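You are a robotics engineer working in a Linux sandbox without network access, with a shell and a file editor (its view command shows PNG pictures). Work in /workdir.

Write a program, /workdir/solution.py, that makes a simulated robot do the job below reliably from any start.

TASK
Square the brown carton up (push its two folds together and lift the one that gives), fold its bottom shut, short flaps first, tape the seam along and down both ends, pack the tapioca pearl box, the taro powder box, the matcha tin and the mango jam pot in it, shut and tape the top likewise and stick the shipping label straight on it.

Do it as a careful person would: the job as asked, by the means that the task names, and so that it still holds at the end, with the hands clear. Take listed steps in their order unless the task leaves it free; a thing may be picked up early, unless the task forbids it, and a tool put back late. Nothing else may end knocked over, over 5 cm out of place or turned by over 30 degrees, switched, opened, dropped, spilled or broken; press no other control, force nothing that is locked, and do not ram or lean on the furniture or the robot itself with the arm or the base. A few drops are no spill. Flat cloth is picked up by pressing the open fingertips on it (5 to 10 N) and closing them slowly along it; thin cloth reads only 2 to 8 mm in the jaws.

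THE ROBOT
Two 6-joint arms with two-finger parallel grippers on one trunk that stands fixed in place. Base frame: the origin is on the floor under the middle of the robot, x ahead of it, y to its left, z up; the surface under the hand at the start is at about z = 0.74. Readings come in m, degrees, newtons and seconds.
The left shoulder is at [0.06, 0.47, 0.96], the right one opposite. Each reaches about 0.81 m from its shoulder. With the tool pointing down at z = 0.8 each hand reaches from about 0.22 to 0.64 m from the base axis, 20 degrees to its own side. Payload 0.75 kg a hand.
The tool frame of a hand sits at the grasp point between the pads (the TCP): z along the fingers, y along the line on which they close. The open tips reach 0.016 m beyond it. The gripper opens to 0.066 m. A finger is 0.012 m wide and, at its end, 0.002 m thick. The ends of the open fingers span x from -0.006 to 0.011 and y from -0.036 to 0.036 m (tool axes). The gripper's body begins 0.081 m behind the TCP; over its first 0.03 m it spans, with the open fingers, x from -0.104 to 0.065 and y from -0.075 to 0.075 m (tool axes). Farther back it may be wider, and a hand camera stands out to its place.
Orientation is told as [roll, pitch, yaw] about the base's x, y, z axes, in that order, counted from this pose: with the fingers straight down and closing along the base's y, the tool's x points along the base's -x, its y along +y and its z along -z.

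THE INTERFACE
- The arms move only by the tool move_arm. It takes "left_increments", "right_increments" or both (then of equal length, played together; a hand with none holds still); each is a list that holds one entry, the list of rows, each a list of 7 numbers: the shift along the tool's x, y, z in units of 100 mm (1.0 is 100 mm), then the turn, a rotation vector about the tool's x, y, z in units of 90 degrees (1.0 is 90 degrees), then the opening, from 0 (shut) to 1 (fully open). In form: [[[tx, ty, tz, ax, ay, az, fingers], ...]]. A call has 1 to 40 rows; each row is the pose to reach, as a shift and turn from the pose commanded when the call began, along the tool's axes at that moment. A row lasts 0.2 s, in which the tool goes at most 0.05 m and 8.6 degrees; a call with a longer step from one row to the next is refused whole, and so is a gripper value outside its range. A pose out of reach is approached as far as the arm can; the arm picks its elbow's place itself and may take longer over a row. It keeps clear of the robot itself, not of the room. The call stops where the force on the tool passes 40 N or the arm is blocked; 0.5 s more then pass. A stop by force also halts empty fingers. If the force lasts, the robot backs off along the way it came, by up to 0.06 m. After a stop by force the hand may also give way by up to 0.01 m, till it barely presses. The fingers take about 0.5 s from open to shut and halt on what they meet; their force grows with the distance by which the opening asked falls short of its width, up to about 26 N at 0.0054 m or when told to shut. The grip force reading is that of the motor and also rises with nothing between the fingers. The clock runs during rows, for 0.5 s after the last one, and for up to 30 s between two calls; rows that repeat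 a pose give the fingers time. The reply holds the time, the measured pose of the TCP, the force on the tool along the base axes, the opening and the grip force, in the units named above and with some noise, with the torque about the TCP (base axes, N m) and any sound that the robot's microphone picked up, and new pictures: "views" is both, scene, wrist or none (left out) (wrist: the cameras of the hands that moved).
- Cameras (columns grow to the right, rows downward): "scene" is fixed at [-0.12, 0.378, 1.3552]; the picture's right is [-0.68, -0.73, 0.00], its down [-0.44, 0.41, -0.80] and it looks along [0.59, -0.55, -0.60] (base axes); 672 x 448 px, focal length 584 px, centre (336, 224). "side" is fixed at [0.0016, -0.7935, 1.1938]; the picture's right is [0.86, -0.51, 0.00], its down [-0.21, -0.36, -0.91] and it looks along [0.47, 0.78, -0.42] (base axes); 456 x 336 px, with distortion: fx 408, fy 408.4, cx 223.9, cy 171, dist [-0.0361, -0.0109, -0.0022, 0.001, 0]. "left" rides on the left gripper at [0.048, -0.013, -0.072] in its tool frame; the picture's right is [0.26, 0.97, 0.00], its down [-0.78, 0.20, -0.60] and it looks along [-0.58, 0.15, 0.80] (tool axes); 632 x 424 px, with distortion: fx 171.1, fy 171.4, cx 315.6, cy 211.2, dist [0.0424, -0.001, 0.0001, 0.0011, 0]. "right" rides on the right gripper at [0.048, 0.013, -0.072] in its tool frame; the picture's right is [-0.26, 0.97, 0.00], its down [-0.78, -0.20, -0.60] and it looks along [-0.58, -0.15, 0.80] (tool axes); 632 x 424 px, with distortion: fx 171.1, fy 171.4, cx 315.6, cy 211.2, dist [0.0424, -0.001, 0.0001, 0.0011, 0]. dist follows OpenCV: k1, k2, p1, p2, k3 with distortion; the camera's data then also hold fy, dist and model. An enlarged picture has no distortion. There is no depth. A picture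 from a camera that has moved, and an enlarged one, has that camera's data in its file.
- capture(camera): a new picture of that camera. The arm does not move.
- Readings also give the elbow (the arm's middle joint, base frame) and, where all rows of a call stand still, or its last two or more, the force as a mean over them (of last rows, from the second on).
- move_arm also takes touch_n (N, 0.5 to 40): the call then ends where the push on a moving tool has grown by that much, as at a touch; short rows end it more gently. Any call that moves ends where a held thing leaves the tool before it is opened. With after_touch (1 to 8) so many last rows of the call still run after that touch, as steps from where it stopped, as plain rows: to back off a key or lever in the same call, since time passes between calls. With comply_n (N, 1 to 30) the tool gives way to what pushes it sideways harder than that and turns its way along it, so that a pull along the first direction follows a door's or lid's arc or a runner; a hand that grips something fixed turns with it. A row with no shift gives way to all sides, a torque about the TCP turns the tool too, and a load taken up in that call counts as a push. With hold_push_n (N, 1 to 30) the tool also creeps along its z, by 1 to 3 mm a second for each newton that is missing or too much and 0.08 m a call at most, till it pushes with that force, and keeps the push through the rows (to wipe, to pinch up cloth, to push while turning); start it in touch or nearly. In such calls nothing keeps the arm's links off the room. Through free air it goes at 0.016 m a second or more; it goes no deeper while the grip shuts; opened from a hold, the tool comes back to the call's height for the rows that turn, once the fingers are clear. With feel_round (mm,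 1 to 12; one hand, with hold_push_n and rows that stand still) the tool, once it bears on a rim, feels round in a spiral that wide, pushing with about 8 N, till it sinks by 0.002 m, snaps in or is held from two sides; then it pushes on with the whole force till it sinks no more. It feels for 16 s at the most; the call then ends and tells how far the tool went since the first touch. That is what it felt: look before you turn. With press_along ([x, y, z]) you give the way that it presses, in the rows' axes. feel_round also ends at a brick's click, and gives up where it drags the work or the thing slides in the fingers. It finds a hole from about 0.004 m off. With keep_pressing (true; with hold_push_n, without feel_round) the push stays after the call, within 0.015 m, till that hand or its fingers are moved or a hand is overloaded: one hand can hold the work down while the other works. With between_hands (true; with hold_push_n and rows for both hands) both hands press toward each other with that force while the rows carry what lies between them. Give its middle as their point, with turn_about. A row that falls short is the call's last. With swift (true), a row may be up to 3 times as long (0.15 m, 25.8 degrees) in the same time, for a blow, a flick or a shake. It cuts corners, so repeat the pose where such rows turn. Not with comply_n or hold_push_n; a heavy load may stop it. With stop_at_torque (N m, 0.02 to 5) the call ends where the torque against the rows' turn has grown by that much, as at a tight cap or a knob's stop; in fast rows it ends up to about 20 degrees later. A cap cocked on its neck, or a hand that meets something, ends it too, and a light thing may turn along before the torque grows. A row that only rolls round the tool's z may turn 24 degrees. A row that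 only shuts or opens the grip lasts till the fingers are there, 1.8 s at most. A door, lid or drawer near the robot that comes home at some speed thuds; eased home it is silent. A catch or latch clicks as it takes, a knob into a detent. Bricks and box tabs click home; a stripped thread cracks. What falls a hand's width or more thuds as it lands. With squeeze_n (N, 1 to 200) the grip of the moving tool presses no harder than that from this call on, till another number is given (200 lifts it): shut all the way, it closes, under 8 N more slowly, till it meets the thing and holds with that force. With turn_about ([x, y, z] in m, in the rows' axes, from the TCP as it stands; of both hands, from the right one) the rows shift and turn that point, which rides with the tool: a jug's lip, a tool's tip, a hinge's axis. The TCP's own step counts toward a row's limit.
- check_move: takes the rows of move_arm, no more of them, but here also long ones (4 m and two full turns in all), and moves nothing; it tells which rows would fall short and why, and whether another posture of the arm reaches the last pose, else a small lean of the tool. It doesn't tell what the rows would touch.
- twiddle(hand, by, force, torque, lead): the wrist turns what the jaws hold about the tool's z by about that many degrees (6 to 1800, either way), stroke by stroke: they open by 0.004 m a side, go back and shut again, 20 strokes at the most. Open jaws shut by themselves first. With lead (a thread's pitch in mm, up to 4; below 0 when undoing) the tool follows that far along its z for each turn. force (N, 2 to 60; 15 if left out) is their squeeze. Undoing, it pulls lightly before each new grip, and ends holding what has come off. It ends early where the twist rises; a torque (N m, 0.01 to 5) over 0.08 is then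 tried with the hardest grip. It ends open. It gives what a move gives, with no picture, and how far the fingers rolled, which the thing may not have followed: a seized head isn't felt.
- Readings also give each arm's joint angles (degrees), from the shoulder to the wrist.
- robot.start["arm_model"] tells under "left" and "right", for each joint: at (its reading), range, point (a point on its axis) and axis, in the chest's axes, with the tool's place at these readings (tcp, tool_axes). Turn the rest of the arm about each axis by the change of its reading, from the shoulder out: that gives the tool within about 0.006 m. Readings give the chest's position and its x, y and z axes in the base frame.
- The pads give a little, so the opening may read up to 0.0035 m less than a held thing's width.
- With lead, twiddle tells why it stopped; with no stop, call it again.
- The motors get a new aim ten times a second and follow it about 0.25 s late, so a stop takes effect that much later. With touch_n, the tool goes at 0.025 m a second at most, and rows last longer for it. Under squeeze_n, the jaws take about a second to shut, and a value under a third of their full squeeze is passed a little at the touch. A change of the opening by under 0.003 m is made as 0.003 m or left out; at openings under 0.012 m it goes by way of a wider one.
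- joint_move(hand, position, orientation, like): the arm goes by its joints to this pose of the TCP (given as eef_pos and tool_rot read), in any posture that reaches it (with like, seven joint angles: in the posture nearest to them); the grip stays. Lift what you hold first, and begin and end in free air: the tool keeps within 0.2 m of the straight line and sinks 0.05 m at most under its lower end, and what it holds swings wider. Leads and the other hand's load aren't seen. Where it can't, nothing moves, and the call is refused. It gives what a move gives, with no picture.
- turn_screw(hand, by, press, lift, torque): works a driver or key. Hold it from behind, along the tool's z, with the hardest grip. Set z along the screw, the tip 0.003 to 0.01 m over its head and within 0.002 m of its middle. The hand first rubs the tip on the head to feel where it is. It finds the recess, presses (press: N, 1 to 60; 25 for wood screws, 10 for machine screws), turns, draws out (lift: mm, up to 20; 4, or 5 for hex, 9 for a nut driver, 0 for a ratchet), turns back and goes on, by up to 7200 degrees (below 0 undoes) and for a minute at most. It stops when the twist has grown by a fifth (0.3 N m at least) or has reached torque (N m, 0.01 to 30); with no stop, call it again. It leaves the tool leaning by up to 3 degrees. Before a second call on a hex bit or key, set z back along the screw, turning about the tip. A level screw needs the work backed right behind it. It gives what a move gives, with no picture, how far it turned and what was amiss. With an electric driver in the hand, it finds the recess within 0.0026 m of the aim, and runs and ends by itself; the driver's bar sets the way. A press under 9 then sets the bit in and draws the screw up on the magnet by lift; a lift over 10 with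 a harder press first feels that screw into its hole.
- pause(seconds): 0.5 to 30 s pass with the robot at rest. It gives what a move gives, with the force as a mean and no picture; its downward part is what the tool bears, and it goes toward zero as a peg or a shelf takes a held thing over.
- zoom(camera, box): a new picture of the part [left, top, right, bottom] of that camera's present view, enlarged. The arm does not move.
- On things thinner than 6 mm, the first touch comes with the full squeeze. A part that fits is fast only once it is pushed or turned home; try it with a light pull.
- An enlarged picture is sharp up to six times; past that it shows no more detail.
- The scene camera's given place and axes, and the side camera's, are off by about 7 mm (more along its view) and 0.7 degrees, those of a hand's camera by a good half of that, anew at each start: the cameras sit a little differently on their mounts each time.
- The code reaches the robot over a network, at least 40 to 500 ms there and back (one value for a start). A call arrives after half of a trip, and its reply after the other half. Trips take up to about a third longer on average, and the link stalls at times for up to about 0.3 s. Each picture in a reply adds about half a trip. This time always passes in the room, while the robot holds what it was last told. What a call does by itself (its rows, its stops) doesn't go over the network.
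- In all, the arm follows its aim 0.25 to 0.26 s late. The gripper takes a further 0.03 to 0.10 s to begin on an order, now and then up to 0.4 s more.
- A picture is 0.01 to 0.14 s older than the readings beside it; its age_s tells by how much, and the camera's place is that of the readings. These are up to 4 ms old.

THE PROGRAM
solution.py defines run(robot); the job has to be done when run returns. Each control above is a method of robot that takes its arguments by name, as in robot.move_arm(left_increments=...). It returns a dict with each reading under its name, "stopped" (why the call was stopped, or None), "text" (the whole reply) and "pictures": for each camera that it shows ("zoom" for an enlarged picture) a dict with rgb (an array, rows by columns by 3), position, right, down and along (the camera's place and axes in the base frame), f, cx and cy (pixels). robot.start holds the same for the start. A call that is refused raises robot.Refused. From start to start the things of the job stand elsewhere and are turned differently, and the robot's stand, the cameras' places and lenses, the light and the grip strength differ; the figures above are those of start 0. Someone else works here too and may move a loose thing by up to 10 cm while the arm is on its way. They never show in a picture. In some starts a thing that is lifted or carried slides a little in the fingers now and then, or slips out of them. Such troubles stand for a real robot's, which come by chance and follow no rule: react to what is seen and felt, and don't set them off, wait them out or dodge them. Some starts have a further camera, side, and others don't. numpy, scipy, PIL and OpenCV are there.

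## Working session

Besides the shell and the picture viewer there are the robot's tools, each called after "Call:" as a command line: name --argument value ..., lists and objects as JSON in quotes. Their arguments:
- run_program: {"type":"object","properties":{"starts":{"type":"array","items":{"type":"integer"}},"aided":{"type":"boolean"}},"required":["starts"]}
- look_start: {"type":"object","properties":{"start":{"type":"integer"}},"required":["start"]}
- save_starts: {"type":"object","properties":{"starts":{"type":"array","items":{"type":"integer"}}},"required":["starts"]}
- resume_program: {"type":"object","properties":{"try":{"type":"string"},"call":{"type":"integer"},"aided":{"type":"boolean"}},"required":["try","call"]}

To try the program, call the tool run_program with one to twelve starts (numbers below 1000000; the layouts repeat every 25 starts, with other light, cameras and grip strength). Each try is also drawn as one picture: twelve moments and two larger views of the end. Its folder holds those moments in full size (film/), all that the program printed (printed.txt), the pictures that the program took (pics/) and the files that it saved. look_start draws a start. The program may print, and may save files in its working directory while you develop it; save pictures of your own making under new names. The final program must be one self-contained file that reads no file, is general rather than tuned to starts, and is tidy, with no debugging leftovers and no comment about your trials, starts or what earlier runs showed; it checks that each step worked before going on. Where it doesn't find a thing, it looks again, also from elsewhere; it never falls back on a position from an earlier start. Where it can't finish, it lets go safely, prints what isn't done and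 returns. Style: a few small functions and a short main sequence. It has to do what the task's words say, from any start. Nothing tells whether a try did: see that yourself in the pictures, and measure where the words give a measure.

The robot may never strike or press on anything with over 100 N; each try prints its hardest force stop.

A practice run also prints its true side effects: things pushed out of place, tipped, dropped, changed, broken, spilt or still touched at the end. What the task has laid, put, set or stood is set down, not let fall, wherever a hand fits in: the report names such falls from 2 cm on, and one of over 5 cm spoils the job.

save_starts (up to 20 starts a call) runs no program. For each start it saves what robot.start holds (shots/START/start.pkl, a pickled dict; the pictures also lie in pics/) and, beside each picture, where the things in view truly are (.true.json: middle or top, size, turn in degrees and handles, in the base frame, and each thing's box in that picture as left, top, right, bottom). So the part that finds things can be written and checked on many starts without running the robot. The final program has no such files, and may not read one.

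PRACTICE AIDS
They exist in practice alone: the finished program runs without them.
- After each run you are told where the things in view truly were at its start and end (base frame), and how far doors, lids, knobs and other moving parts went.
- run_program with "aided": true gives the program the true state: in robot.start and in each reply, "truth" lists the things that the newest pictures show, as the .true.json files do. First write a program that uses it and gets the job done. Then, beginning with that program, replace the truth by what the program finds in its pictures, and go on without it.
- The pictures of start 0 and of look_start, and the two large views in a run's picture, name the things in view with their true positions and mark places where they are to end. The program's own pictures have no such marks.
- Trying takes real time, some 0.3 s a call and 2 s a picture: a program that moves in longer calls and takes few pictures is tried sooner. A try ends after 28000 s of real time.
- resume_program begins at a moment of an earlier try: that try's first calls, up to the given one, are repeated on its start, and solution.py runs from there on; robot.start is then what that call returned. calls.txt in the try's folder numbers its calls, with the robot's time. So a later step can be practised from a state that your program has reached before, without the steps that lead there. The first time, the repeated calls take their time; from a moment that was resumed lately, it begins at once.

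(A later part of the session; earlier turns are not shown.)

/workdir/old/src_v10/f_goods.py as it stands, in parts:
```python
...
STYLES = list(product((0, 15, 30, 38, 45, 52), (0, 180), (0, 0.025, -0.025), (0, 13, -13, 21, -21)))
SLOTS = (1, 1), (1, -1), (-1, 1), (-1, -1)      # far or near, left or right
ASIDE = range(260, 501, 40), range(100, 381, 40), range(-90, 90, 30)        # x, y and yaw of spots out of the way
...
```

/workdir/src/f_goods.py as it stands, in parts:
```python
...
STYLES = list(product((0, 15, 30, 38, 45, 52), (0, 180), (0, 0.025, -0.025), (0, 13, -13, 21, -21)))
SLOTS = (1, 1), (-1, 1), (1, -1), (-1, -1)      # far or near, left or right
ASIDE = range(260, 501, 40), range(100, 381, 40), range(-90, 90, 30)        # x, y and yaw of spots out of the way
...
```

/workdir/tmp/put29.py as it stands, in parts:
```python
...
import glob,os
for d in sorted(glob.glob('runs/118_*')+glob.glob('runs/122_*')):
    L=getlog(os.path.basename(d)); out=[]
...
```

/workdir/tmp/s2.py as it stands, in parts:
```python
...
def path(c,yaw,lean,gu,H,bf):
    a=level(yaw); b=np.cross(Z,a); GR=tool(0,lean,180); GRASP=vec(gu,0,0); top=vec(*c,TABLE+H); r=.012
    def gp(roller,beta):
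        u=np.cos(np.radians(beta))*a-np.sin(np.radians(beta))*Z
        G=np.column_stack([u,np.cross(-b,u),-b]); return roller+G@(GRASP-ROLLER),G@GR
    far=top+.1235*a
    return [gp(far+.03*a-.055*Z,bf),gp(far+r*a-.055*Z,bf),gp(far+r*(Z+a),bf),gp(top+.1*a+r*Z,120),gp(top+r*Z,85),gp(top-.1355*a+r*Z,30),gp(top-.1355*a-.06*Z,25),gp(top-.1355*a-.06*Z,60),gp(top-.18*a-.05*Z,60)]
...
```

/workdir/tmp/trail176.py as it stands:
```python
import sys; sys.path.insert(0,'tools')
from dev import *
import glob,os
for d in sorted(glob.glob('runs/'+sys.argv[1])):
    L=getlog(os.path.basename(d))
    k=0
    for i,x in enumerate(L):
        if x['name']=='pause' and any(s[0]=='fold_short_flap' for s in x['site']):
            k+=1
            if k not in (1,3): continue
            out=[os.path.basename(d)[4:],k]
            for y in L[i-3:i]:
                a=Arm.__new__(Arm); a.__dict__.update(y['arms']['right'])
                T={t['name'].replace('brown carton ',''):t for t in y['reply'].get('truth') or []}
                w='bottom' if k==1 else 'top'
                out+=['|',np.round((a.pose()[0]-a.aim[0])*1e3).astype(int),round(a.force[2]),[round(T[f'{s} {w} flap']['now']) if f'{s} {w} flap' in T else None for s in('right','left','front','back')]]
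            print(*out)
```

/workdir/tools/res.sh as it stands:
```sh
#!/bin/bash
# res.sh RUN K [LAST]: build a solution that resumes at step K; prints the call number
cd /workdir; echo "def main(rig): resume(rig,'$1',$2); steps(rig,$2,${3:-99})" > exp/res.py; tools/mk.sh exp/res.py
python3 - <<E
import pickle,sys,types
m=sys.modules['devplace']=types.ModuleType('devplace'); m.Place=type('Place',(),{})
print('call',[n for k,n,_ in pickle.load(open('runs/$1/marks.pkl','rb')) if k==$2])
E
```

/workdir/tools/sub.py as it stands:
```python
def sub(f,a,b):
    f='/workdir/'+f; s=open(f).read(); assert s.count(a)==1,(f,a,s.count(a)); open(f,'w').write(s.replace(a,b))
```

Call:
run_program --starts '[22,5,12,4]' --aided true

```text
start 22: the program ran to its end; ended at 1761 s after 747 calls; force stops 0; side effects: none; picture: runs/129_start22/film.png
truly, at the start (base frame, m): brown carton middle [0.396, -0.146, 0.742], turned -96.0 degrees; tapioca pearl box middle [0.356, 0.036, 0.76], turned 12.0 degrees; brown carton inside top [0.352, -0.142, 0.828], turned -96.0 degrees; taro powder box middle [0.436, 0.19, 0.758], turned -64.0 degrees; matcha tin middle [0.462, 0.051, 0.76], turned 48.0 degrees; mango jam pot middle [0.586, 0.244, 0.76], turned 141.0 degrees; shipping label middle [0.596, 0.035, 0.815], turned -107.0 degrees; brown carton left bottom flap middle [0.311, -0.102, 0.749], turned to 0.0 degrees (shut 90.0, open 0.0); brown carton front bottom flap middle [0.303, -0.136, 0.742], turned to 0.0 degrees (shut 90.0, open 0.0); brown carton left wall middle [0.4, -0.112, 0.749], turned to 2.0 degrees (shut 90.0, open 0.0); label feeder middle [0.621, 0.028, 0.777], turned -107.0 degrees; brown carton left top flap middle [0.49,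 -0.121, 0.749], turned to 0.0 degrees (shut 90.0, open 0.0); brown carton back bottom flap middle [0.285, -0.305, 0.752], turned to 0.0 degrees (shut 90.0, open 0.0); brown carton front top flap middle [0.49, -0.156, 0.742], turned to 0.0 degrees (shut 90.0, open 0.0); brown carton back wall middle [0.378, -0.315, 0.752], turned to 178.0 degrees (shut 90.0, open 0.0); brown carton right wall middle [0.375, -0.35, 0.745], turned to 2.0 degrees (shut 90.0, open 0.0)
truly, at the end (base frame, m): brown carton middle [0.407, -0.083, 0.792], turned -39.0 degrees; tapioca pearl box middle [0.424, -0.154, 0.767], turned -41.0 degrees; brown carton inside top [0.352, -0.15, 0.748], turned -39.0 degrees; taro powder box middle [0.372, -0.215, 0.765], turned 139.0 degrees; matcha tin middle [0.342, -0.076, 0.768], turned -135.0 degrees; mango jam pot middle [0.286, -0.139, 0.768], turned -130.0 degrees; shipping label middle [0.38, -0.12, 0.845], turned -130.0 degrees; brown carton right top flap middle [0.413, -0.199, 0.839], turned to 90.0 degrees (shut 90.0, open 0.0); brown carton back top flap middle [0.325, -0.183, 0.843], turned to 90.0 degrees (shut 90.0, open 0.0); red tape gun middle [0.431, -0.534, 0.769], turned 10.0 degrees; brown carton right wall middle [0.446, -0.227, 0.792], turned to 90.0 degrees (shut 90.0, open 0.0); brown carton back wall middle [0.297, -0.217, 0.792], turned to 90.0 degrees (shut 90.0, open 0.0); brown carton front top flap middle [0.38, -0.116, 0.843], turned to 90.3 degrees (shut 90.0, open 0.0); brown carton left top flap middle [0.291, -0.1, 0.839], turned to 90.0 degrees (shut 90.0, open 0.0); brown carton back bottom flap middle [0.324, -0.183, 0.742], turned to 90.0 degrees (shut 90.0, open 0.0); brown carton left wall middle [0.258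, -0.073, 0.792], turned to 90.0 degrees (shut 90.0, open 0.0)
truly, parts that move: brown carton left bottom flap turns from 90 (shut) to 0 (open) degrees: 0 at the start, -0.5 to 142.8 on the way, 89.7 at the end; brown carton front bottom flap turns from 90 (shut) to 0 (open) degrees: 0 at the start, -6.8 to 90.6 on the way, 90 at the end; brown carton left wall turns from 90 (shut) to 0 (open) degrees: 2 at the start, 2 to 135 on the way, 90 at the end; brown carton left top flap turns from 90 (shut) to 0 (open) degrees: 0 at the start, 0 to 125.4 on the way, 90 at the end; brown carton back bottom flap turns from 90 (shut) to 0 (open) degrees: 0 at the start, -4.2 to 90.6 on the way, 90 at the end; brown carton front top flap turns from 90 (shut) to 0 (open) degrees: 0 at the start, -5.3 to 90.3 on the way, 90.3 at the end; brown carton back wall turns from 90 (shut) to 0 (open) degrees: 178 at the start, 45 to 178 on the way, 90 at the end; brown carton right wall turns from 90 (shut) to 0 (open) degrees: 2 at the start, 2 to 135 on the way, 90 at the end
Trying again: the mango jam pot is not where it was.

start 5: the program ran to its end; ended at 1420 s after 650 calls; force stops 0; side effects: none; picture: runs/129_start5/film.png
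truly, at the start (base frame, m): brown carton middle [0.414, -0.086, 0.742], turned -77.0 degrees; tapioca pearl box middle [0.298, 0.167, 0.76], turned -92.0 degrees; brown carton inside top [0.371, -0.096, 0.828], turned -77.0 degrees; taro powder box middle [0.33, 0.341, 0.758], turned 78.0 degrees; matcha tin middle [0.393, 0.105, 0.76], turned 157.0 degrees; mango jam pot middle [0.487, 0.375, 0.76], turned 149.0 degrees; shipping label middle [0.547, 0.207, 0.815], turned -83.0 degrees; brown carton left bottom flap middle [0.318, -0.072, 0.749], turned to 0.0 degrees (shut 90.0, open 0.0); brown carton front bottom flap middle [0.323, -0.107, 0.742], turned to 0.0 degrees (shut 90.0, open 0.0); brown carton left wall middle [0.406, -0.052, 0.749], turned to 2.0 degrees (shut 90.0, open 0.0); label feeder middle [0.573, 0.21, 0.777], turned -83.0 degrees; brown carton back bottom flap middle [0.361, -0.273, 0.752], turned to 0.0 degrees (shut 90.0, open 0.0); brown carton left top flap middle [0.494, -0.031, 0.749], turned to 0.0 degrees (shut 90.0, open 0.0); brown carton front top flap middle [0.505, -0.065, 0.742], turned to 0.0 degrees (shut 90.0, open 0.0); brown carton back wall middle [0.452, -0.251, 0.752], turned to 178.0 degrees (shut 90.0, open 0.0); brown carton right bottom flap middle [0.372, -0.306, 0.745], turned to -0.0 degrees (shut 90.0, open 0.0)
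truly, at the end (base frame, m): brown carton middle [0.402, -0.083, 0.792], turned -38.0 degrees; tapioca pearl box middle [0.42, -0.156, 0.767], turned 140.0 degrees; brown carton inside top [0.348, -0.151, 0.748], turned -38.0 degrees; taro powder box middle [0.367, -0.216, 0.765], turned 140.0 degrees; matcha tin middle [0.335, -0.078, 0.768], turned -91.0 degrees; mango jam pot middle [0.278, -0.144, 0.768], turned -117.0 degrees; shipping label middle [0.373, -0.118, 0.845], turned -129.0 degrees; brown carton right top flap middle [0.41, -0.199, 0.839], turned to 90.0 degrees (shut 90.0, open 0.0); red tape gun middle [0.443, -0.496, 0.769], turned 27.0 degrees; brown carton back top flap middle [0.321, -0.185, 0.843], turned to 90.1 degrees (shut 90.0, open 0.0); brown carton right wall middle [0.444, -0.226, 0.792], turned to 90.0 degrees (shut 90.0, open 0.0); brown carton back wall middle [0.294, -0.219, 0.792], turned to 90.0 degrees (shut 90.0, open 0.0); label feeder middle [0.573, 0.21, 0.777], turned -83.0 degrees; brown carton front top flap middle [0.375, -0.117, 0.843], turned to 90.3 degrees (shut 90.0, open 0.0); brown carton right bottom flap middle [0.41, -0.199, 0.745], turned to 89.7 degrees (shut 90.0, open 0.0); brown carton left top flap middle [0.286, -0.103, 0.839], turned to 90.0 degrees (shut 90.0, open 0.0)
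truly, parts that move: brown carton left bottom flap turns from 90 (shut) to 0 (open) degrees: 0 at the start, -0.4 to 139.1 on the way, 89.7 at the end; brown carton front bottom flap turns from 90 (shut) to 0 (open) degrees: 0 at the start, -8 to 90.4 on the way, 90 at the end; brown carton left wall turns from 90 (shut) to 0 (open) degrees: 2 at the start, 2 to 135 on the way, 90 at the end; brown carton back bottom flap turns from 90 (shut) to 0 (open) degrees: 0 at the start, -4.5 to 90.4 on the way, 90 at the end; brown carton left top flap turns from 90 (shut) to 0 (open) degrees: 0 at the start, 0 to 125.4 on the way, 90 at the end; brown carton front top flap turns from 90 (shut) to 0 (open) degrees: 0 at the start, -5.3 to 90.3 on the way, 90.3 at the end; brown carton back wall turns from 90 (shut) to 0 (open) degrees: 178 at the start, 45 to 178 on the way, 90 at the end; brown carton right bottom flap turns from 90 (shut) to 0 (open) degrees: -0 at the start, -0.2 to 138.9 on the way, 89.7 at the end

start 12: the program ran to its end; ended at 1756 s after 718 calls; force stops 0; side effects: none; picture: runs/129_start12/film.png
truly, at the start (base frame, m): brown carton middle [0.44, -0.205, 0.742], turned -90.0 degrees; tapioca pearl box middle [0.325, 0.01, 0.76], turned -86.0 degrees; brown carton inside top [0.395, -0.205, 0.828], turned -90.0 degrees; taro powder box middle [0.476, 0.01, 0.758], turned -106.0 degrees; matcha tin middle [0.441, 0.136, 0.76], turned -56.0 degrees; mango jam pot middle [0.317, 0.123, 0.76], turned 134.0 degrees; shipping label middle [0.605, 0.04, 0.815], turned -90.0 degrees; brown carton left bottom flap middle [0.35, -0.17, 0.749], turned to 0.0 degrees (shut 90.0, open 0.0); brown carton front bottom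 flap middle [0.346, -0.205, 0.742], turned to 0.0 degrees (shut 90.0, open 0.0); brown carton left wall middle [0.44, -0.17, 0.749], turned to 2.0 degrees (shut 90.0, open 0.0); brown carton back bottom flap middle [0.346, -0.375, 0.752], turned to 0.0 degrees (shut 90.0, open 0.0); brown carton left top flap middle [0.53, -0.17, 0.749], turned to 0.0 degrees (shut 90.0, open 0.0); brown carton front top flap middle [0.534, -0.205, 0.742], turned to 0.0 degrees (shut 90.0, open 0.0); brown carton back wall middle [0.44, -0.375, 0.752], turned to 178.0 degrees (shut 90.0, open 0.0); brown carton right bottom flap middle [0.35, -0.41, 0.745], turned to -0.0 degrees (shut 90.0, open 0.0); brown carton right wall middle [0.44, -0.41, 0.745], turned to 2.0 degrees (shut 90.0, open 0.0)
truly, at the end (base frame, m): brown carton middle [0.402, -0.076, 0.792], turned -39.0 degrees; tapioca pearl box middle [0.421, -0.15, 0.767], turned -41.0 degrees; brown carton inside top [0.347, -0.144, 0.748], turned -39.0 degrees; taro powder box middle [0.363, -0.21, 0.765], turned -41.0 degrees; matcha tin middle [0.337, -0.072, 0.768], turned 42.0 degrees; mango jam pot middle [0.282, -0.139, 0.768], turned -131.0 degrees; shipping label middle [0.372, -0.113, 0.845], turned -131.0 degrees; brown carton right top flap middle [0.409, -0.194, 0.839], turned to 90.0 degrees (shut 90.0, open 0.0); brown carton back top flap middle [0.32, -0.178, 0.843], turned to 90.1 degrees (shut 90.0, open 0.0); brown carton right wall middle [0.442, -0.221, 0.792], turned to 89.6 degrees (shut 90.0, open 0.0); brown carton back wall middle [0.293, -0.212, 0.792], turned to 90.4 degrees (shut 90.0, open 0.0); brown carton front top flap middle [0.375, -0.11, 0.843], turned to 90.3 degrees (shut 90.0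, open 0.0); red tape gun middle [0.463, -0.623, 0.769], turned 0.0 degrees; brown carton left top flap middle [0.286, -0.094, 0.839], turned to 90.0 degrees (shut 90.0, open 0.0); brown carton back bottom flap middle [0.32, -0.178, 0.742], turned to 90.0 degrees (shut 90.0, open 0.0); brown carton left wall middle [0.253, -0.068, 0.792], turned to 89.6 degrees (shut 90.0, open 0.0)
truly, parts that move: brown carton left bottom flap turns from 90 (shut) to 0 (open) degrees: 0 at the start, -0.1 to 141.6 on the way, 89.7 at the end; brown carton front bottom flap turns from 90 (shut) to 0 (open) degrees: 0 at the start, -7.1 to 90.4 on the way, 90 at the end; brown carton left wall turns from 90 (shut) to 0 (open) degrees: 2 at the start, 2 to 135 on the way, 89.6 at the end; brown carton back bottom flap turns from 90 (shut) to 0 (open) degrees: 0 at the start, -5.2 to 90.4 on the way, 90 at the end; brown carton left top flap turns from 90 (shut) to 0 (open) degrees: 0 at the start, 0 to 125.4 on the way, 90 at the end; brown carton front top flap turns from 90 (shut) to 0 (open) degrees: 0 at the start, -4.5 to 90.3 on the way, 90.3 at the end; brown carton back wall turns from 90 (shut) to 0 (open) degrees: 178 at the start, 45 to 178 on the way, 90.4 at the end; brown carton right bottom flap turns from 90 (shut) to 0 (open) degrees: -0 at the start, -0 to 134.6 on the way, 89.7 at the end
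Trying again: something is in the way of the hand at the taro powder box.

start 4: the program ran to its end; ended at 1520 s after 664 calls; force stops 0; side effects: none; picture: runs/129_start4/film.png
truly, at the start (base frame, m): brown carton middle [0.39, -0.155, 0.742], turned -90.0 degrees; tapioca pearl box middle [0.361, 0.068, 0.76], turned 8.0 degrees; brown carton inside top [0.345, -0.155, 0.828], turned -90.0 degrees; taro powder box middle [0.583, -0.025, 0.758], turned -10.0 degrees; matcha tin middle [0.513, 0.22, 0.76], turned -114.0 degrees; mango jam pot middle [0.294, 0.175, 0.76], turned 174.0 degrees; shipping label middle [0.555, 0.09, 0.815], turned -90.0 degrees; label feeder middle [0.581, 0.09, 0.777], turned -90.0 degrees; brown carton left wall middle [0.39, -0.12, 0.749], turned to 2.0 degrees (shut 90.0, open 0.0); brown carton back wall middle [0.39, -0.325, 0.752], turned to 178.0 degrees (shut 90.0, open 0.0); brown carton front bottom flap middle [0.296, -0.155, 0.742], turned to 0.0 degrees (shut 90.0, open 0.0); brown carton left bottom flap middle [0.3, -0.12, 0.749], turned to 0.0 degrees (shut 90.0, open 0.0); brown carton back bottom flap middle [0.296, -0.325, 0.752], turned to 0.0 degrees (shut 90.0, open 0.0); brown carton left top flap middle [0.48, -0.12, 0.749], turned to 0.0 degrees (shut 90.0, open 0.0); brown carton front top flap middle [0.484, -0.155, 0.742], turned to 0.0 degrees (shut 90.0, open 0.0); brown carton right wall middle [0.39, -0.36, 0.745], turned to 2.0 degrees (shut 90.0, open 0.0)
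truly, at the end (base frame, m): brown carton middle [0.396, -0.091, 0.792], turned -36.0 degrees; tapioca pearl box middle [0.418, -0.162, 0.767], turned -38.0 degrees; brown carton inside top [0.345, -0.161, 0.748], turned -36.0 degrees; taro powder box middle [0.365, -0.226, 0.765], turned 142.0 degrees; matcha tin middle [0.329, -0.089, 0.768], turned -2.0 degrees; mango jam pot middle [0.273, -0.155, 0.768], turned 15.0 degrees; shipping label middle [0.368, -0.126, 0.845], turned -127.0 degrees; brown carton right top flap middle [0.408, -0.207, 0.839], turned to 90.0 degrees (shut 90.0, open 0.0); brown carton back top flap middle [0.318, -0.195, 0.843], turned to 90.0 degrees (shut 90.0, open 0.0); red tape gun middle [0.412, -0.565, 0.769], turned 9.0 degrees; brown carton back wall middle [0.292, -0.23, 0.792], turned to 89.6 degrees (shut 90.0, open 0.0); brown carton right wall middle [0.442, -0.233, 0.792], turned to 90.4 degrees (shut 90.0, open 0.0); brown carton front top flap middle [0.371, -0.126, 0.843], turned to 90.3 degrees (shut 90.0, open 0.0); brown carton left top flap middle [0.281, -0.114, 0.839], turned to 90.0 degrees (shut 90.0, open 0.0); brown carton back bottom flap middle [0.318, -0.195, 0.742], turned to 90.0 degrees (shut 90.0, open 0.0); label feeder middle [0.581, 0.09, 0.777], turned -90.0 degrees
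truly, parts that move: brown carton left wall turns from 90 (shut) to 0 (open) degrees: 2 at the start, 2 to 135 on the way, 90.4 at the end; brown carton back wall turns from 90 (shut) to 0 (open) degrees: 178 at the start, 45 to 178 on the way, 89.6 at the end; brown carton front bottom flap turns from 90 (shut) to 0 (open) degrees: 0 at the start, -7.7 to 90.4 on the way, 90 at the end; brown carton left bottom flap turns from 90 (shut) to 0 (open) degrees: 0 at the start, -1.2 to 140.5 on the way, 89.7 at the end; brown carton back bottom flap turns from 90 (shut) to 0 (open) degrees: 0 at the start, -4.5 to 90.4 on the way, 90 at the end; brown carton left top flap turns from 90 (shut) to 0 (open) degrees: 0 at the start, -0.1 to 125.5 on the way, 90 at the end; brown carton front top flap turns from 90 (shut) to 0 (open) degrees: 0 at the start, -5.3 to 90.3 on the way, 90.3 at the end; brown carton right wall turns from 90 (shut) to 0 (open) degrees: 2 at the start, 2 to 135 on the way, 90.4 at the end
```

```bash
cd /workdir && sed -i "s/glob.glob('runs\/118_\*')+glob.glob('runs\/122_\*')/glob.glob('runs\/'+sys.argv[1])/" tmp/trail176.py && python3 tmp/trail176.py '129_*'; python3 tmp/put31.py $(ls runs | grep ^129_); grep -i "stop\|retry\|fail" runs/129_*/out.txt | cut -c1-170
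```

```text
start12 1 | [-4  2 -2] 3 [54, 0, -4, 1] | [-6  7 10] 7 [70, 0, -5, 1] | [ 6 -6 -2] 9 [134, 0, -5, 1]
start12 3 | [-5  2 -2] 3 [0, 54, -3, 0] | [ 0 -3 -1] 2 [0, 85, -4, 0] | [ 4 -7 -1] 14 [None, 125, -4, 0]
start22 1 | [-5  2 -3] 2 [54, 0, -5, 0] | [-6  7 11] 11 [67, 0, -6, 0] | [ 1 -4 -7] 5 [140, 0, -6, 0]
start22 3 | [-5  1 -3] 1 [0, 53, -4, 0] | [-1 -3 -1] 2 [0, 84, -5, 0] | [ 2 -5 -1] 15 [None, 125, -4, 0]
start4 1 | [-4  1 -3] 2 [54, 0, -5, 0] | [-6  7  9] 8 [70, 0, -6, 0] | [ 4 -6 -5] 8 [134, 0, -6, 0]
start4 3 | [-3  0 -4] 0 [0, 54, -4, -1] | [ 1  0 -1] 2 [0, 83, -4, -1] | [ 3 -6 -2] 16 [None, 125, -4, -1]
start5 1 | [-6  2 -3] 2 [53, 0, -5, 1] | [-7  8 12] 8 [66, 0, -7, 1] | [ 3 -6 -8] 4 [137, 0, -7, 1]
start5 3 | [-4  0 -3] 2 [0, 53, -4, -1] | [ 0 -2 -1] 2 [0, 84, -4, -1] | [ 3 -6 -2] 14 [None, 125, -4, -1]
start12 363 F [ 0 -1  1] tapi [58 35 35] -> [59 38 27] carton [0. 0. 0.] [0, 0]
start12 468 F [-5 -5 19] taro [ 53 -36  39] -> [ 54 -42  25] carton [1. 1. 0.] [0, -2]
start12 506 F [ 1 -1  2] matc [-54  40  36] -> [-53  42  28] carton [0. 0. 0.] [-2, -1]
start12 544 F [0 1 3] mang [-55 -36  35] -> [-54 -40  28] carton [-1. -1.  0.] [-1, -2]
start22 387 F [-1 -1  0] tapi [57 33 34] -> [57 36 27] carton [0. 0. 0.] [0, 0]
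start22 424 F [-5 -6 21] taro [ 56 -37  39] -> [ 57 -42  25] carton [0. 0. 0.] [0, -2]
start22 462 F [ 0 -3  2] matc [-54  38  34] -> [-54  40  28] carton [0. 0. 0.] [-2, -1]
start22 563 F [0 0 4] mang [-59 -36  33] -> [-59 -38  28] carton [0. 0. 0.] [-1, -2]
start4 366 F [0 0 2] tapi [59 36 33] -> [59 38 27] carton [0. 0. 0.] [0, 0]
start4 404 F [-5 -6 21] taro [ 56 -36  37] -> [ 57 -42  25] carton [0. 0. 0.] [0, -2]
start4 442 F [ 0 -2  2] matc [-57  37  35] -> [-57  40  28] carton [0. 0. 0.] [-2, -1]
start4 480 F [1 1 2] mang [-61 -37  35] -> [-61 -42  28] carton [-1. -1.  0.] [-1, -2]
start5 349 F [ 0 -3 -1] tapi [58 34 34] -> [59 36 27] carton [0. 0. 0.] [0, 0]
start5 387 F [-3 -2 20] taro [ 54 -37  41] -> [ 55 -42  25] carton [0. 0. 0.] [0, -2]
start5 425 F [0 0 2] matc [-57  39  37] -> [-57  42  28] carton [0. 0. 0.] [-2, -1]
start5 463 F [0 2 3] mang [-60 -37  35] -> [-61 -42  28] carton [-1.  0.  0.] [-1, -2]
runs/129_start12/out.txt:[396] RETRY Failed('something is in the way of the hand at the taro powder box')
runs/129_start22/out.txt:[477] RETRY Failed('the mango jam pot is not where it was')
```

```bash
cd /workdir && python3 - <<'E'
import sys; sys.path.insert(0,'tools')
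from sub import sub
sub('src/f_goods.py',"SLOTS = (1, 1), (1, -1), (-1, 1), (-1, -1) ","SLOTS = (1, 1), (-1, 1), (1, -1), (-1, -1) ")
E
grep -n "^SLOTS" src/f_goods.py; tools/res.sh 129_start5 11 14
```

```text
8:SLOTS = (1, 1), (-1, 1), (1, -1), (-1, -1)      # far or near, left or right
call [317]
```

Call:
resume_program --try "129_start5" --call 317 --aided true

```text
start 5: the program ran to its end; ended at 1019 s after 151 calls; force stops 0; side effects: none; picture: runs/130_start5/film.png
truly, at the start (base frame, m): brown carton middle [0.414, -0.086, 0.742], turned -77.0 degrees; tapioca pearl box middle [0.298, 0.167, 0.76], turned -92.0 degrees; brown carton inside top [0.371, -0.096, 0.828], turned -77.0 degrees; taro powder box middle [0.33, 0.341, 0.758], turned 78.0 degrees; matcha tin middle [0.393, 0.105, 0.76], turned 157.0 degrees; mango jam pot middle [0.487, 0.375, 0.76], turned 149.0 degrees; shipping label middle [0.547, 0.207, 0.815], turned -83.0 degrees; brown carton left bottom flap middle [0.318, -0.072, 0.749], turned to 0.0 degrees (shut 90.0, open 0.0); brown carton front bottom flap middle [0.323, -0.107, 0.742], turned to 0.0 degrees (shut 90.0, open 0.0); brown carton left wall middle [0.406, -0.052, 0.749], turned to 2.0 degrees (shut 90.0, open 0.0); label feeder middle [0.573, 0.21, 0.777], turned -83.0 degrees; brown carton back bottom flap middle [0.361, -0.273, 0.752], turned to 0.0 degrees (shut 90.0, open 0.0); brown carton left top flap middle [0.494, -0.031, 0.749], turned to 0.0 degrees (shut 90.0, open 0.0); brown carton front top flap middle [0.505, -0.065, 0.742], turned to 0.0 degrees (shut 90.0, open 0.0); brown carton back wall middle [0.452, -0.251, 0.752], turned to 178.0 degrees (shut 90.0, open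 0.0); brown carton right bottom flap middle [0.372, -0.306, 0.745], turned to -0.0 degrees (shut 90.0, open 0.0)
truly, at the end (base frame, m): brown carton middle [0.388, -0.118, 0.792], turned -25.0 degrees; tapioca pearl box middle [0.422, -0.185, 0.767], turned 153.0 degrees; brown carton inside top [0.352, -0.197, 0.748], turned -25.0 degrees; taro powder box middle [0.322, -0.134, 0.765], turned -22.0 degrees; matcha tin middle [0.385, -0.256, 0.768], turned 85.0 degrees; mango jam pot middle [0.282, -0.206, 0.768], turned -60.0 degrees; shipping label middle [0.547, 0.207, 0.815], turned -83.0 degrees; brown carton left top flap middle [0.242, -0.147, 0.882], turned to 0.9 degrees (shut 90.0, open 0.0); brown carton back top flap middle [0.315, -0.277, 0.886], turned to -1.5 degrees (shut 90.0, open 0.0); brown carton front top flap middle [0.388, -0.117, 0.886], turned to -1.0 degrees (shut 90.0, open 0.0); brown carton right top flap middle [0.463, -0.247, 0.882], turned to 0.3 degrees (shut 90.0, open 0.0); brown carton left wall middle [0.241, -0.147, 0.792], turned to 90.0 degrees (shut 90.0, open 0.0); brown carton back wall middle [0.316, -0.276, 0.792], turned to 90.0 degrees (shut 90.0, open 0.0); brown carton left bottom flap middle [0.28, -0.165, 0.745], turned to 89.8 degrees (shut 90.0, open 0.0); brown carton back bottom flap middle [0.334, -0.237, 0.742], turned to 90.0 degrees (shut 90.0, open 0.0); brown carton front bottom flap middle [0.37, -0.157, 0.742], turned to 90.1 degrees (shut 90.0, open 0.0)
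truly, parts that move: brown carton left bottom flap turns from 90 (shut) to 0 (open) degrees: 0 at the start, -0.4 to 139.1 on the way, 89.8 at the end; brown carton front bottom flap turns from 90 (shut) to 0 (open) degrees: 0 at the start, -8 to 90.4 on the way, 90.1 at the end; brown carton left wall turns from 90 (shut) to 0 (open) degrees: 2 at the start, 2 to 135 on the way, 90 at the end; brown carton back bottom flap turns from 90 (shut) to 0 (open) degrees: 0 at the start, -4.5 to 90.4 on the way, 90 at the end; brown carton left top flap turns from 90 (shut) to 0 (open) degrees: 0 at the start, 0 to 0.9 on the way, 0.9 at the end; brown carton front top flap turns from 90 (shut) to 0 (open) degrees: 0 at the start, -2.4 to 1.9 on the way, -1 at the end; brown carton back wall turns from 90 (shut) to 0 (open) degrees: 178 at the start, 45 to 178 on the way, 90 at the end; brown carton right bottom flap turns from 90 (shut) to 0 (open) degrees: -0 at the start, -0.2 to 138.9 on the way, 89.8 at the end
```

```bash
cd /workdir && python3 tmp/put31.py 130_start5; grep -i "stop\|retry\|fail\|inside\|text" runs/130_start5/out.txt | cut -c1-150
```

```text
start5 349 F [-1 -2  0] tapi [56 34 34] -> [57 37 27] carton [0. 1. 0.] [0, 0]
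start5 388 F [ 0 -3  2] taro [-55  36  31] -> [-54  39  25] carton [0. 0. 0.] [-1, 0]
start5 425 F [-1  0  9] matc [ 54 -39  38] -> [ 54 -44  28] carton [0. 0. 0.] [-1, -2]
start5 463 F [-1  2  1] mang [-60 -38  35] -> [-60 -42  28] carton [-1.  0.  0.] [-1, -2]
[354] inside tapioca pearl box [ 416.9 -191.1  -24.7] share 0.97
[393] inside taro powder box [ 317.7 -140.3  -26.4] share 0.95
[430] inside matcha tin [ 379.9 -258.5  -27.3] share 1.00
[468] inside mango jam pot [ 276.6 -209.1  -27.4] share 0.96
```

```bash
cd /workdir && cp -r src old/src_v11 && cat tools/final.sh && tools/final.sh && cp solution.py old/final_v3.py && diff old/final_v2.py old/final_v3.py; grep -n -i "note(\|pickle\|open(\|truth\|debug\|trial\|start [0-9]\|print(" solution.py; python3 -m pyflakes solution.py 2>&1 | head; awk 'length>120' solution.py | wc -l
```

```text
#!/bin/bash
# builds the tidy solution.py
cd /workdir; cat src/_head.txt src/[a-y]_*.py | grep -v 'rig\.note(\|model\.found' > solution.py; python3 -m py_compile solution.py
awk 'length>120{print "long line "FNR": "length}' solution.py; wc -l solution.py
1906 solution.py
1157c1157,1158
<     """Pinch the flap and turn it, which can't skew the carton; then crease it with one finger."""
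---
>     """Pinch the flap and turn it, which can't skew the carton; then crease it with one finger. That finger takes
>     over briskly, as a half-folded flap would wedge between the long ones."""
1183c1184
<     rig.move({arm: [pinch(57)] + [press(56 + 18 * t ** 0.7, 56 * (1 - t), 0.01 + 0.038 * min(1, 1.3 * t))
---
>     rig.move({arm: [pinch(57)] + [press(56 + 26 * t ** 0.3, 56 * (1 - t), 0.012 + 0.036 * min(1, 1.5 * t))
1274c1275
< SLOTS = (1, 1), (1, -1), (-1, 1), (-1, -1)      # far or near, left or right
---
> SLOTS = (1, 1), (-1, 1), (1, -1), (-1, -1)      # far or near, left or right
1422c1423
<     pos = vec(end * 0.055, side * 0.012, 2 * CARD) + swing @ vec(0, side * width / 2, height - BITE)
---
>     pos = vec(end * 0.055, side * 0.0165, 2 * CARD) + swing @ vec(0, side * width / 2, height - BITE)
1424c1425
<            ((0.002, 0.21), (0.002, 0.08), (-0.009, 0.068), (-0.009, 0.04), (0, 0.03))]
---
>            ((-0.0025, 0.21), (-0.0025, 0.08), (-0.0135, 0.068), (-0.0135, 0.04), (-0.0045, 0.03))]
1767:            print(f'Trying again: {trouble}.')
1904:            print(f'Gave up: {trouble}. Not done: ' + '; '.join(text for text, *_ in STEPS[done:]) + '.')
1906:    print('The carton is packed, taped and labelled.')
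python3.13: No module named pyflakes
0
```

```bash
cd /workdir && sed -n '/^# -* the tape/,/^# -* the job/p' solution.py
```

```text
# ---------------------------------------------------------------- the tape gun

ROLLER = vec(0.228, -0.0325, 0)         # from the middle of the handle: x along it, z along the roll's axis
GUN = [(0.1245, 0.0265, 0, 0.06), (0.18, -0.015, 0, 0.035), (0.217, -0.025, 0, 0.033), (-0.05, 0, 0, 0.022),
       (0, 0, 0, 0.022)]
GUN_HEIGHT = 0.029
GUN_GRASP = vec(0.0406, 0, 0.001), tool(0, 42, 180)
GUN_REST = Place((0.37, -0.645, TABLE), 0)
END = LENGTH / 2 + CARD + 0.012         # the roller's middle when it touches an end wall


def handle_pose(place, rot, height=0.0, grip=None):
    return place.at(*(GUN_GRASP[0] + (GUN_HEIGHT + height) * Z)), place.axes @ rot, grip


def grasp_gun(rig, rot, name='tape gun', width=0.02):
    """The hand leans outward as far as it must to get there."""
    arm, place = rig.right, rig.places[name]
    across = place.axes.T @ unit(np.cross(place.centre - SHOULDER['right'], Z))
    rot = max((turn(across, lean) @ rot for lean in range(0, 36, 5)),
              key=lambda rot: min(8, margin(arm.joints_for(*handle_pose(place, rot, 0.09)[:2]))))
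    rig.travel(arm, *handle_pose(place, rot, 0.09, 0.8))
    place = confirm(rig, arm, name)
    rig.move({arm: [handle_pose(place, rot, 0.06), handle_pose(place, rot)]}, step=0.012)
    shut_on(rig, arm, name, width)
    del rig.things[name]
    return place


def leave_gun(rig, place, name='tape gun'):
    rig.release([rig.right], 0.8, 0.09)
    rig.places[name] = place
    locate(rig, name, [look(rig, rig.right)])


def slide_gun(rig, goal, name='tape gun'):
    """Bring it along the table to this place, unless it is there."""
    for tries_left in (2, 1, 0):
        if rig.places[name].near(goal, 0.025, 12):
            return
        if not tries_left:
            raise Failed('the tape gun is not at its place')
        grasp_gun(rig, tool(0, -10), name)
        rig.move({rig.right: [handle_pose(goal, tool(0, -10))]}, step=0.012)
        leave_gun(rig, goal, name)


def turn_gun_over(rig):
    """Raised by the end of its handle, it swings down in the fingers; the hand rolls over and lays it back."""
    def swing(roll):
        return [(GUN_REST.at(0.24, 0, 0.036) - 0.275 * turn(Y, rise)[:, 0], tool(0, 0.75 * rise - 10, roll), None)
                for rise in range(0, 76, 5)]

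    slide_gun(rig, GUN_REST.shifted(-0.075, 0, 0), 'upturned gun')
    grasp_gun(rig, tool(0, -10, 180), 'upturned gun')
    rig.move({rig.right: swing(180) + [swing(roll)[-1] for roll in (90, 0)] + swing(0)[::-1]}, step=0.012)
    leave_gun(rig, GUN_REST)


def tip_gun_down(rig):
    """It stands on the rim of its roll: draw it to its place and lean it over till it settles on its plate."""
    arm, rot, place = rig.right, tool(0, -10), GUN_REST.shifted(-0.05, 0, 0)
    grasp_gun(rig, rot, 'gun on edge', 0.032)
    rig.move({arm: [handle_pose(place, rot), handle_pose(place, turn(X, 50) @ rot, 0.012)]}, step=0.012)
    rig.go(arm, grip=0.8)
    rig.go(arm, arm.aim[0] - 0.06 * arm.aim[1][:, 2])
    rig.go(arm, *handle_pose(GUN_REST, rot, 0.05))
    leave_gun(rig, GUN_REST)


def bring_gun(rig, goal):
    """Bring it to this place, right side up."""
    if 'gun on edge' in rig.things:
        tip_gun_down(rig)
    if 'upturned gun' in rig.things:
        turn_gun_over(rig)
    slide_gun(rig, goal)


def carry_gun(arm, grasp):
    """grasp: the hand's pose in the gun's frame."""
    def in_hand(point):
        return grasp[1].T @ (point - grasp[0])

    arm.load = [(*in_hand(ball[:3]), ball[3]) for ball in GUN]
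    arm.weight, arm.point = (3.0, in_hand(vec(0.105, 0.01, 0))), in_hand(ROLLER)


def see_grasp(rig):
    """The gun sags in the fingers. Gives the hand's pose in the gun's frame."""
    view = look(rig, rig.right)
    pos, rot = rig.right.pose()

    def grasp(n):
        return GUN_GRASP[0] + n[:3] / 1000, rotmat(np.radians(n[3:])) @ GUN_GRASP[1]

    def build(n):
        at, own = grasp(n)
        axes = rot @ own.T
        return [(placed(boxes, pos - axes @ (at + GUN_HEIGHT * Z), axes), *colours)
                for boxes, *colours in LOOKS['tape gun'][0]]

    model = Model(build, (-3, 0, -1, 0, -7, -1), (3, 1, 3, 1, 7, 1), 0.008)
    fit([view], model, (24, 12, 6, 3, 2))
    if model.share < 0.3:
        raise Failed('the tape gun does not sit well in the fingers')
    carry_gun(rig.right, grasp(model.numbers))
    return grasp(model.numbers)


def gun_pose(top, grasp, along, height, slope):
    """The roller is at this point of the seam; at slope 90 the handle stands straight over it."""
    axes = top.axes @ turn(Y, slope) @ turn(X, 90)
    return top.at(along, 0, height) + axes @ (grasp[0] - ROLLER), axes @ grasp[1], None


def take_gun(rig, top):
    """Bring it to the carton's far end."""
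    bring_gun(rig, GUN_REST)
    arm, place = rig.right, grasp_gun(rig, GUN_GRASP[1])
    carry_gun(arm, GUN_GRASP)
    arm.source = arm.aim
    rig.move({arm: [handle_pose(place, GUN_GRASP[1], 0.12)]}, step=0.012)
    rig.travel(arm, *gun_pose(top, see_grasp(rig), END + 0.025, 0.05, 100))


def put_gun_down(rig, place=GUN_REST):
    arm = rig.right
    if arm.load:
        rig.travel(arm, *handle_pose(GUN_REST, GUN_GRASP[1], 0.11))
        rig.move({arm: [handle_pose(GUN_REST, GUN_GRASP[1], 0.03)]}, step=0.012)
        arm.unload()
        rig.move({arm: [handle_pose(GUN_REST, GUN_GRASP[1])]}, step=0.008)
        leave_gun(rig, GUN_REST)
    bring_gun(rig, place)


def hold_aside(rig, top):
    """The left hand leaves the seam and bears on the carton next to it."""
    left, rot = rig.left, tool(-65, 65)
    left.push = 0 * Z
    rig.move({left: [(left.aim[0] + top.axes @ vec(0, aside, 0.03), None, None) for aside in (0, 0.1)]})
    rig.move({left: [top.pose(vec(0, 0.064, height), rot) for height in (0.02, 0)]}, step=0.015)
    bear_down(rig, left, 18)


class Strip:
    """A strip of tape, laid part by part. Each part gives whether it has stuck: tape that sticks is heard to rip
    off the roll every few centimetres, and a strip that ends is heard to snap."""

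    def __init__(self, rig, top):
        self.rig, self.top, self.grasp = rig, top, see_grasp(rig)
        self.steepest = next((slope for slope in range(135, 110, -3) if margin(
            rig.right.joints_for(*gun_pose(top, self.grasp, END + 0.012, -0.035, slope)[:2])) > 12), 110)

    def roll(self, points, push=0 * X, step=0.008):
        """Lead the roller through these points. Gives what was heard."""
        self.rig.right.push = self.top.axes @ push
        poses = [gun_pose(self.top, self.grasp, along, height, min(slope, self.steepest))
                 for along, height, slope in points]
        reply = self.rig.move({self.rig.right: poses}, step=step)
        return ''.join(line for line in reply['text'].splitlines() if line.startswith('heard'))

    def sticks(self, *legs):
        sounds = ''.join(self.roll(*leg) for leg in legs)
        return sounds.count('rip') >= 3 and 'snap' not in sounds

    def far_wall(self):
        self.roll([(END + 0.025, 0.05, 100), (END + 0.025, -0.02, 120)], step=0.025)
        for push in (4.5, 6, 7):
            self.roll([(END + 0.012, -0.035, 135)], step=0.025)
            self.roll([(END - 0.002, -0.034, 135)], (1 - push) * X, 0.004)
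            if 'rip' in self.roll([(END - 0.002, 0, 135)], Z - push * X):
                return True
        return False

    def far_half(self):
        round_the_edge = (END - 0.001, 0.012, 130), (END - 0.005, 0.03, 125), (END - 0.018, 0.028, 120)
        return self.sticks((round_the_edge, Z - 2 * X),
                           ([(END - 0.02, 0.012, 120)], -2 * X - 6 * Z),
                           ([(0.07, 0.012, 100), (0.01, 0.012, 85)], -1.5 * X - 6 * Z))

    def near_half(self):
        hold_aside(self.rig, self.top)
        return self.sticks(([(-0.06, 0.012, 65), (-0.105, 0.012, 45), (-0.125, 0.012, 35)], -0.5 * X - 5 * Z),
                           ([(-0.142, 0.008, 30)], -Z),
                           ([(-0.142, -0.006, 30), (-0.13, -0.006, 30)], 0 * X),
                           ([(0.008 - END, -0.006, 30)], 5 * X))

    def near_wall(self):
        for push in (5, 6.5, 8):
            self.roll([(0.008 - END, -0.006, 30)], push * X)
            if 'rip' in self.roll([(0.008 - END, -0.039, 30)], push * X - Z):
                return True
        return False

    def cut_off(self):
        arm = self.rig.right
        along, height, _ = self.top.axes.T @ (arm.aim[0] + arm.aim[1] @ arm.point - self.top.centre)
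        if along < -LENGTH / 2:
            self.roll([(-END - 0.025, height, 40)])
            self.roll([(-END - 0.04, 0.05, 45), (-END - 0.025, 0.12, 58)], step=0.015)
        else:
            self.roll([(along + 0.02, 0.05, 100)])


def lay_tape(rig, top):
    """One strip from the far wall over the top and down the near wall; a second one if that is not whole."""
    for _ in range(2):
        strip = Strip(rig, top)
        whole = strip.far_wall() and strip.far_half() and strip.near_half() and strip.near_wall()
        strip.cut_off()
        if whole:
            return
    raise Failed('the tape does not stick')


# ---------------------------------------------------------------- the label

LABEL = 0.114, 0.076
LABEL_HEIGHT = 0.075
LABEL_END = vec(0.009 - LABEL[0] / 2, 0, 0)
PEEL = (-0.045, 0, 0.015), (0, 0, 0.002), (-0.02, 0, 0.012), (-0.07, 0, 0.04), (-0.1, 0, 0.13)
LAY = ((0.02, 0, 0.1), (0.022, 0, 0.065), (0.009, 0, 0.045), (0.002, 0, 0.022), (0, 0, 0.005),
       (0, 0, 0.008), (-0.03, 0, 0.01), (-0.06, 0, 0.06))


def label_poses(label, offsets, azimuth, lean):
    """The left hand's poses at the label's near end."""
    return [label.pose(LABEL_END + offset, tool(azimuth, lean, 90)) for offset in offsets]


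def label_model(place):
    def build(n):
        at = spot(n)
        return [([box((*at.centre[:2], place.centre[2]), at.axes, (*LABEL, 0.0004))], 'white cream',
                 'card orange slate black table')]
    return Model(build, place.numbers(), (20, 20, 10), 0.008)


def take_label(rig, poses):
    """Pinch the end that stands out over the feeder and draw the label off."""
    arm = rig.left
    rig.travel(arm, *poses[0][:2], 0.45)
    rig.move({arm: poses[1:2]}, step=0.008)
    rig.go(arm, grip=0)
    rig.move({arm: poses[2:]}, step=0.012)
    arm.load = [(0, y, z, 0.045) for y, z in ((0, 0.04), (0.03, 0.085), (-0.03, 0.085))]


def lay_label(rig, goal, poses):
    """The far end, which droops, lands first. The right hand holds the label down while the left lets go."""
    left, right = rig.arms

    def press(along, across, height, grip=0):
        return goal.pose(vec(along, across, height), tool(90, 20), grip)

    rig.travel(left, *poses[0])
    rig.move({left: poses[1:5]}, step=0.006)
    left.load = []
    rig.travel(right, *press(0.02, 0, 0.05))
    rig.move({right: [press(0.02, 0, 0.001)]}, step=0.008)
    bear_down(rig, right, 7)
    rig.go(left, poses[5][0], grip=0.15)
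    rig.move({left: poses[6:]}, step=0.006)
    rig.travel(left, vec(0.3, 0.2, 1.0), tool(-60, 20), 1)
    dabs = [press(along, across, height, 0.85) for across in (0.02, -0.02) for along in (0.021, 0.007, -0.007, -0.021)
            for height in (0.025, 0, -0.001, 0, 0.025)]
    rig.move({right: [press(0.02, 0, 0.025)] + dabs}, step=0.012)
    right.push = 0 * Z
    rig.go(right, right.aim[0] + 0.1 * Z, grip=1)


# ---------------------------------------------------------------- the job
```

```bash
cd /workdir && cmp solution.py old/final_v3.py; cat tools/ends.py | head -50
```

```text
# ends.py OUT RUN... : for each run, the bottom seam, far wall, near wall and top, from the program's own pictures
exec(open('/workdir/tools/dev.py').read())
import os
from PIL import Image
sys.path.insert(0,'/workdir/tools'); from mont import mont
def pics(run):
    fs=sorted(glob.glob(f'/workdir/runs/{run}/pics/*.png'),key=lambda f:int(os.path.basename(f).split('_')[0]))
    return [f for f in fs if f.endswith(('left.png','right.png')) and '/000_' not in f]
def cam(f):
    c=json.load(open(f.replace('.png','.json')))
    for k in('position','right','down','along'): c[k]=np.array(c[k])
    return c
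def virtual(f,target,half,size=240):
    c=loadpic(f); d=target-c['position']; a=unit(d); r=unit(np.cross(a,Z)); u=np.cross(a,r)
    g=np.linspace(-half,half,size); P=target+g[None,:,None]*r+g[:,None,None]*u*.8
    im=cv2.remap(c['rgb'],project(c,P).astype(np.float32),None,cv2.INTER_CUBIC); im=cv2.resize(im,(size,int(size*.8)))
    k=200/max(60,np.percentile(im,97)); return np.clip(im*k,0,255).astype(np.uint8)
def best(fs,target,normal):
    def merit(f):
        c=cam(f); d=c['position']-target; u,v=project(c,target)
        if not(30<u<600 and 20<v<400) or -d@c['along']<=0: return -1
        patch=cv2.imread(f)[int(v)-8:int(v)+9,int(u)-8:int(u)+9].astype(float)
        return unit(d)@normal/np.linalg.norm(d)**.7*(patch[...,2]>patch[...,0]*1.25).mean()
    return max(fs,key=merit)
ims=[];labs=[]
for run in sys.argv[2:]:
    fs=pics(run); c=Place((.345,-.15,TABLE),-39)
    # the pictures taken with the gun in the hand mark the two tapings
    gun=[k for k,f in enumerate(fs) if 'right' in f and cam(f)['position'][2]>1.0 and np.linalg.norm(cam(f)['position'][:2]-(.53,-.3))<.1]
    after=fs[gun[-1]+1:]; first=fs[gun[0]+1:gun[0]+7]
    for name,ff,t,n,h in(('bottom',first,WORK.at(0,0,.19),Z,.17),('far',after,c.at(.12,0,.055),c.axes@X,.11),('near',after,c.at(-.12,0,.055),-c.axes@X,.11),('top',fs[-4:],c.at(0,0,.105),Z,.16)):
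        ims.append(virtual(best(ff,t,n),t,h)); labs.append(run[9:]+' '+name)
mont(ims,sys.argv[1],4 if len(ims)<=20 else 8,1.0 if len(ims)>20 else 1.3,labs)
```

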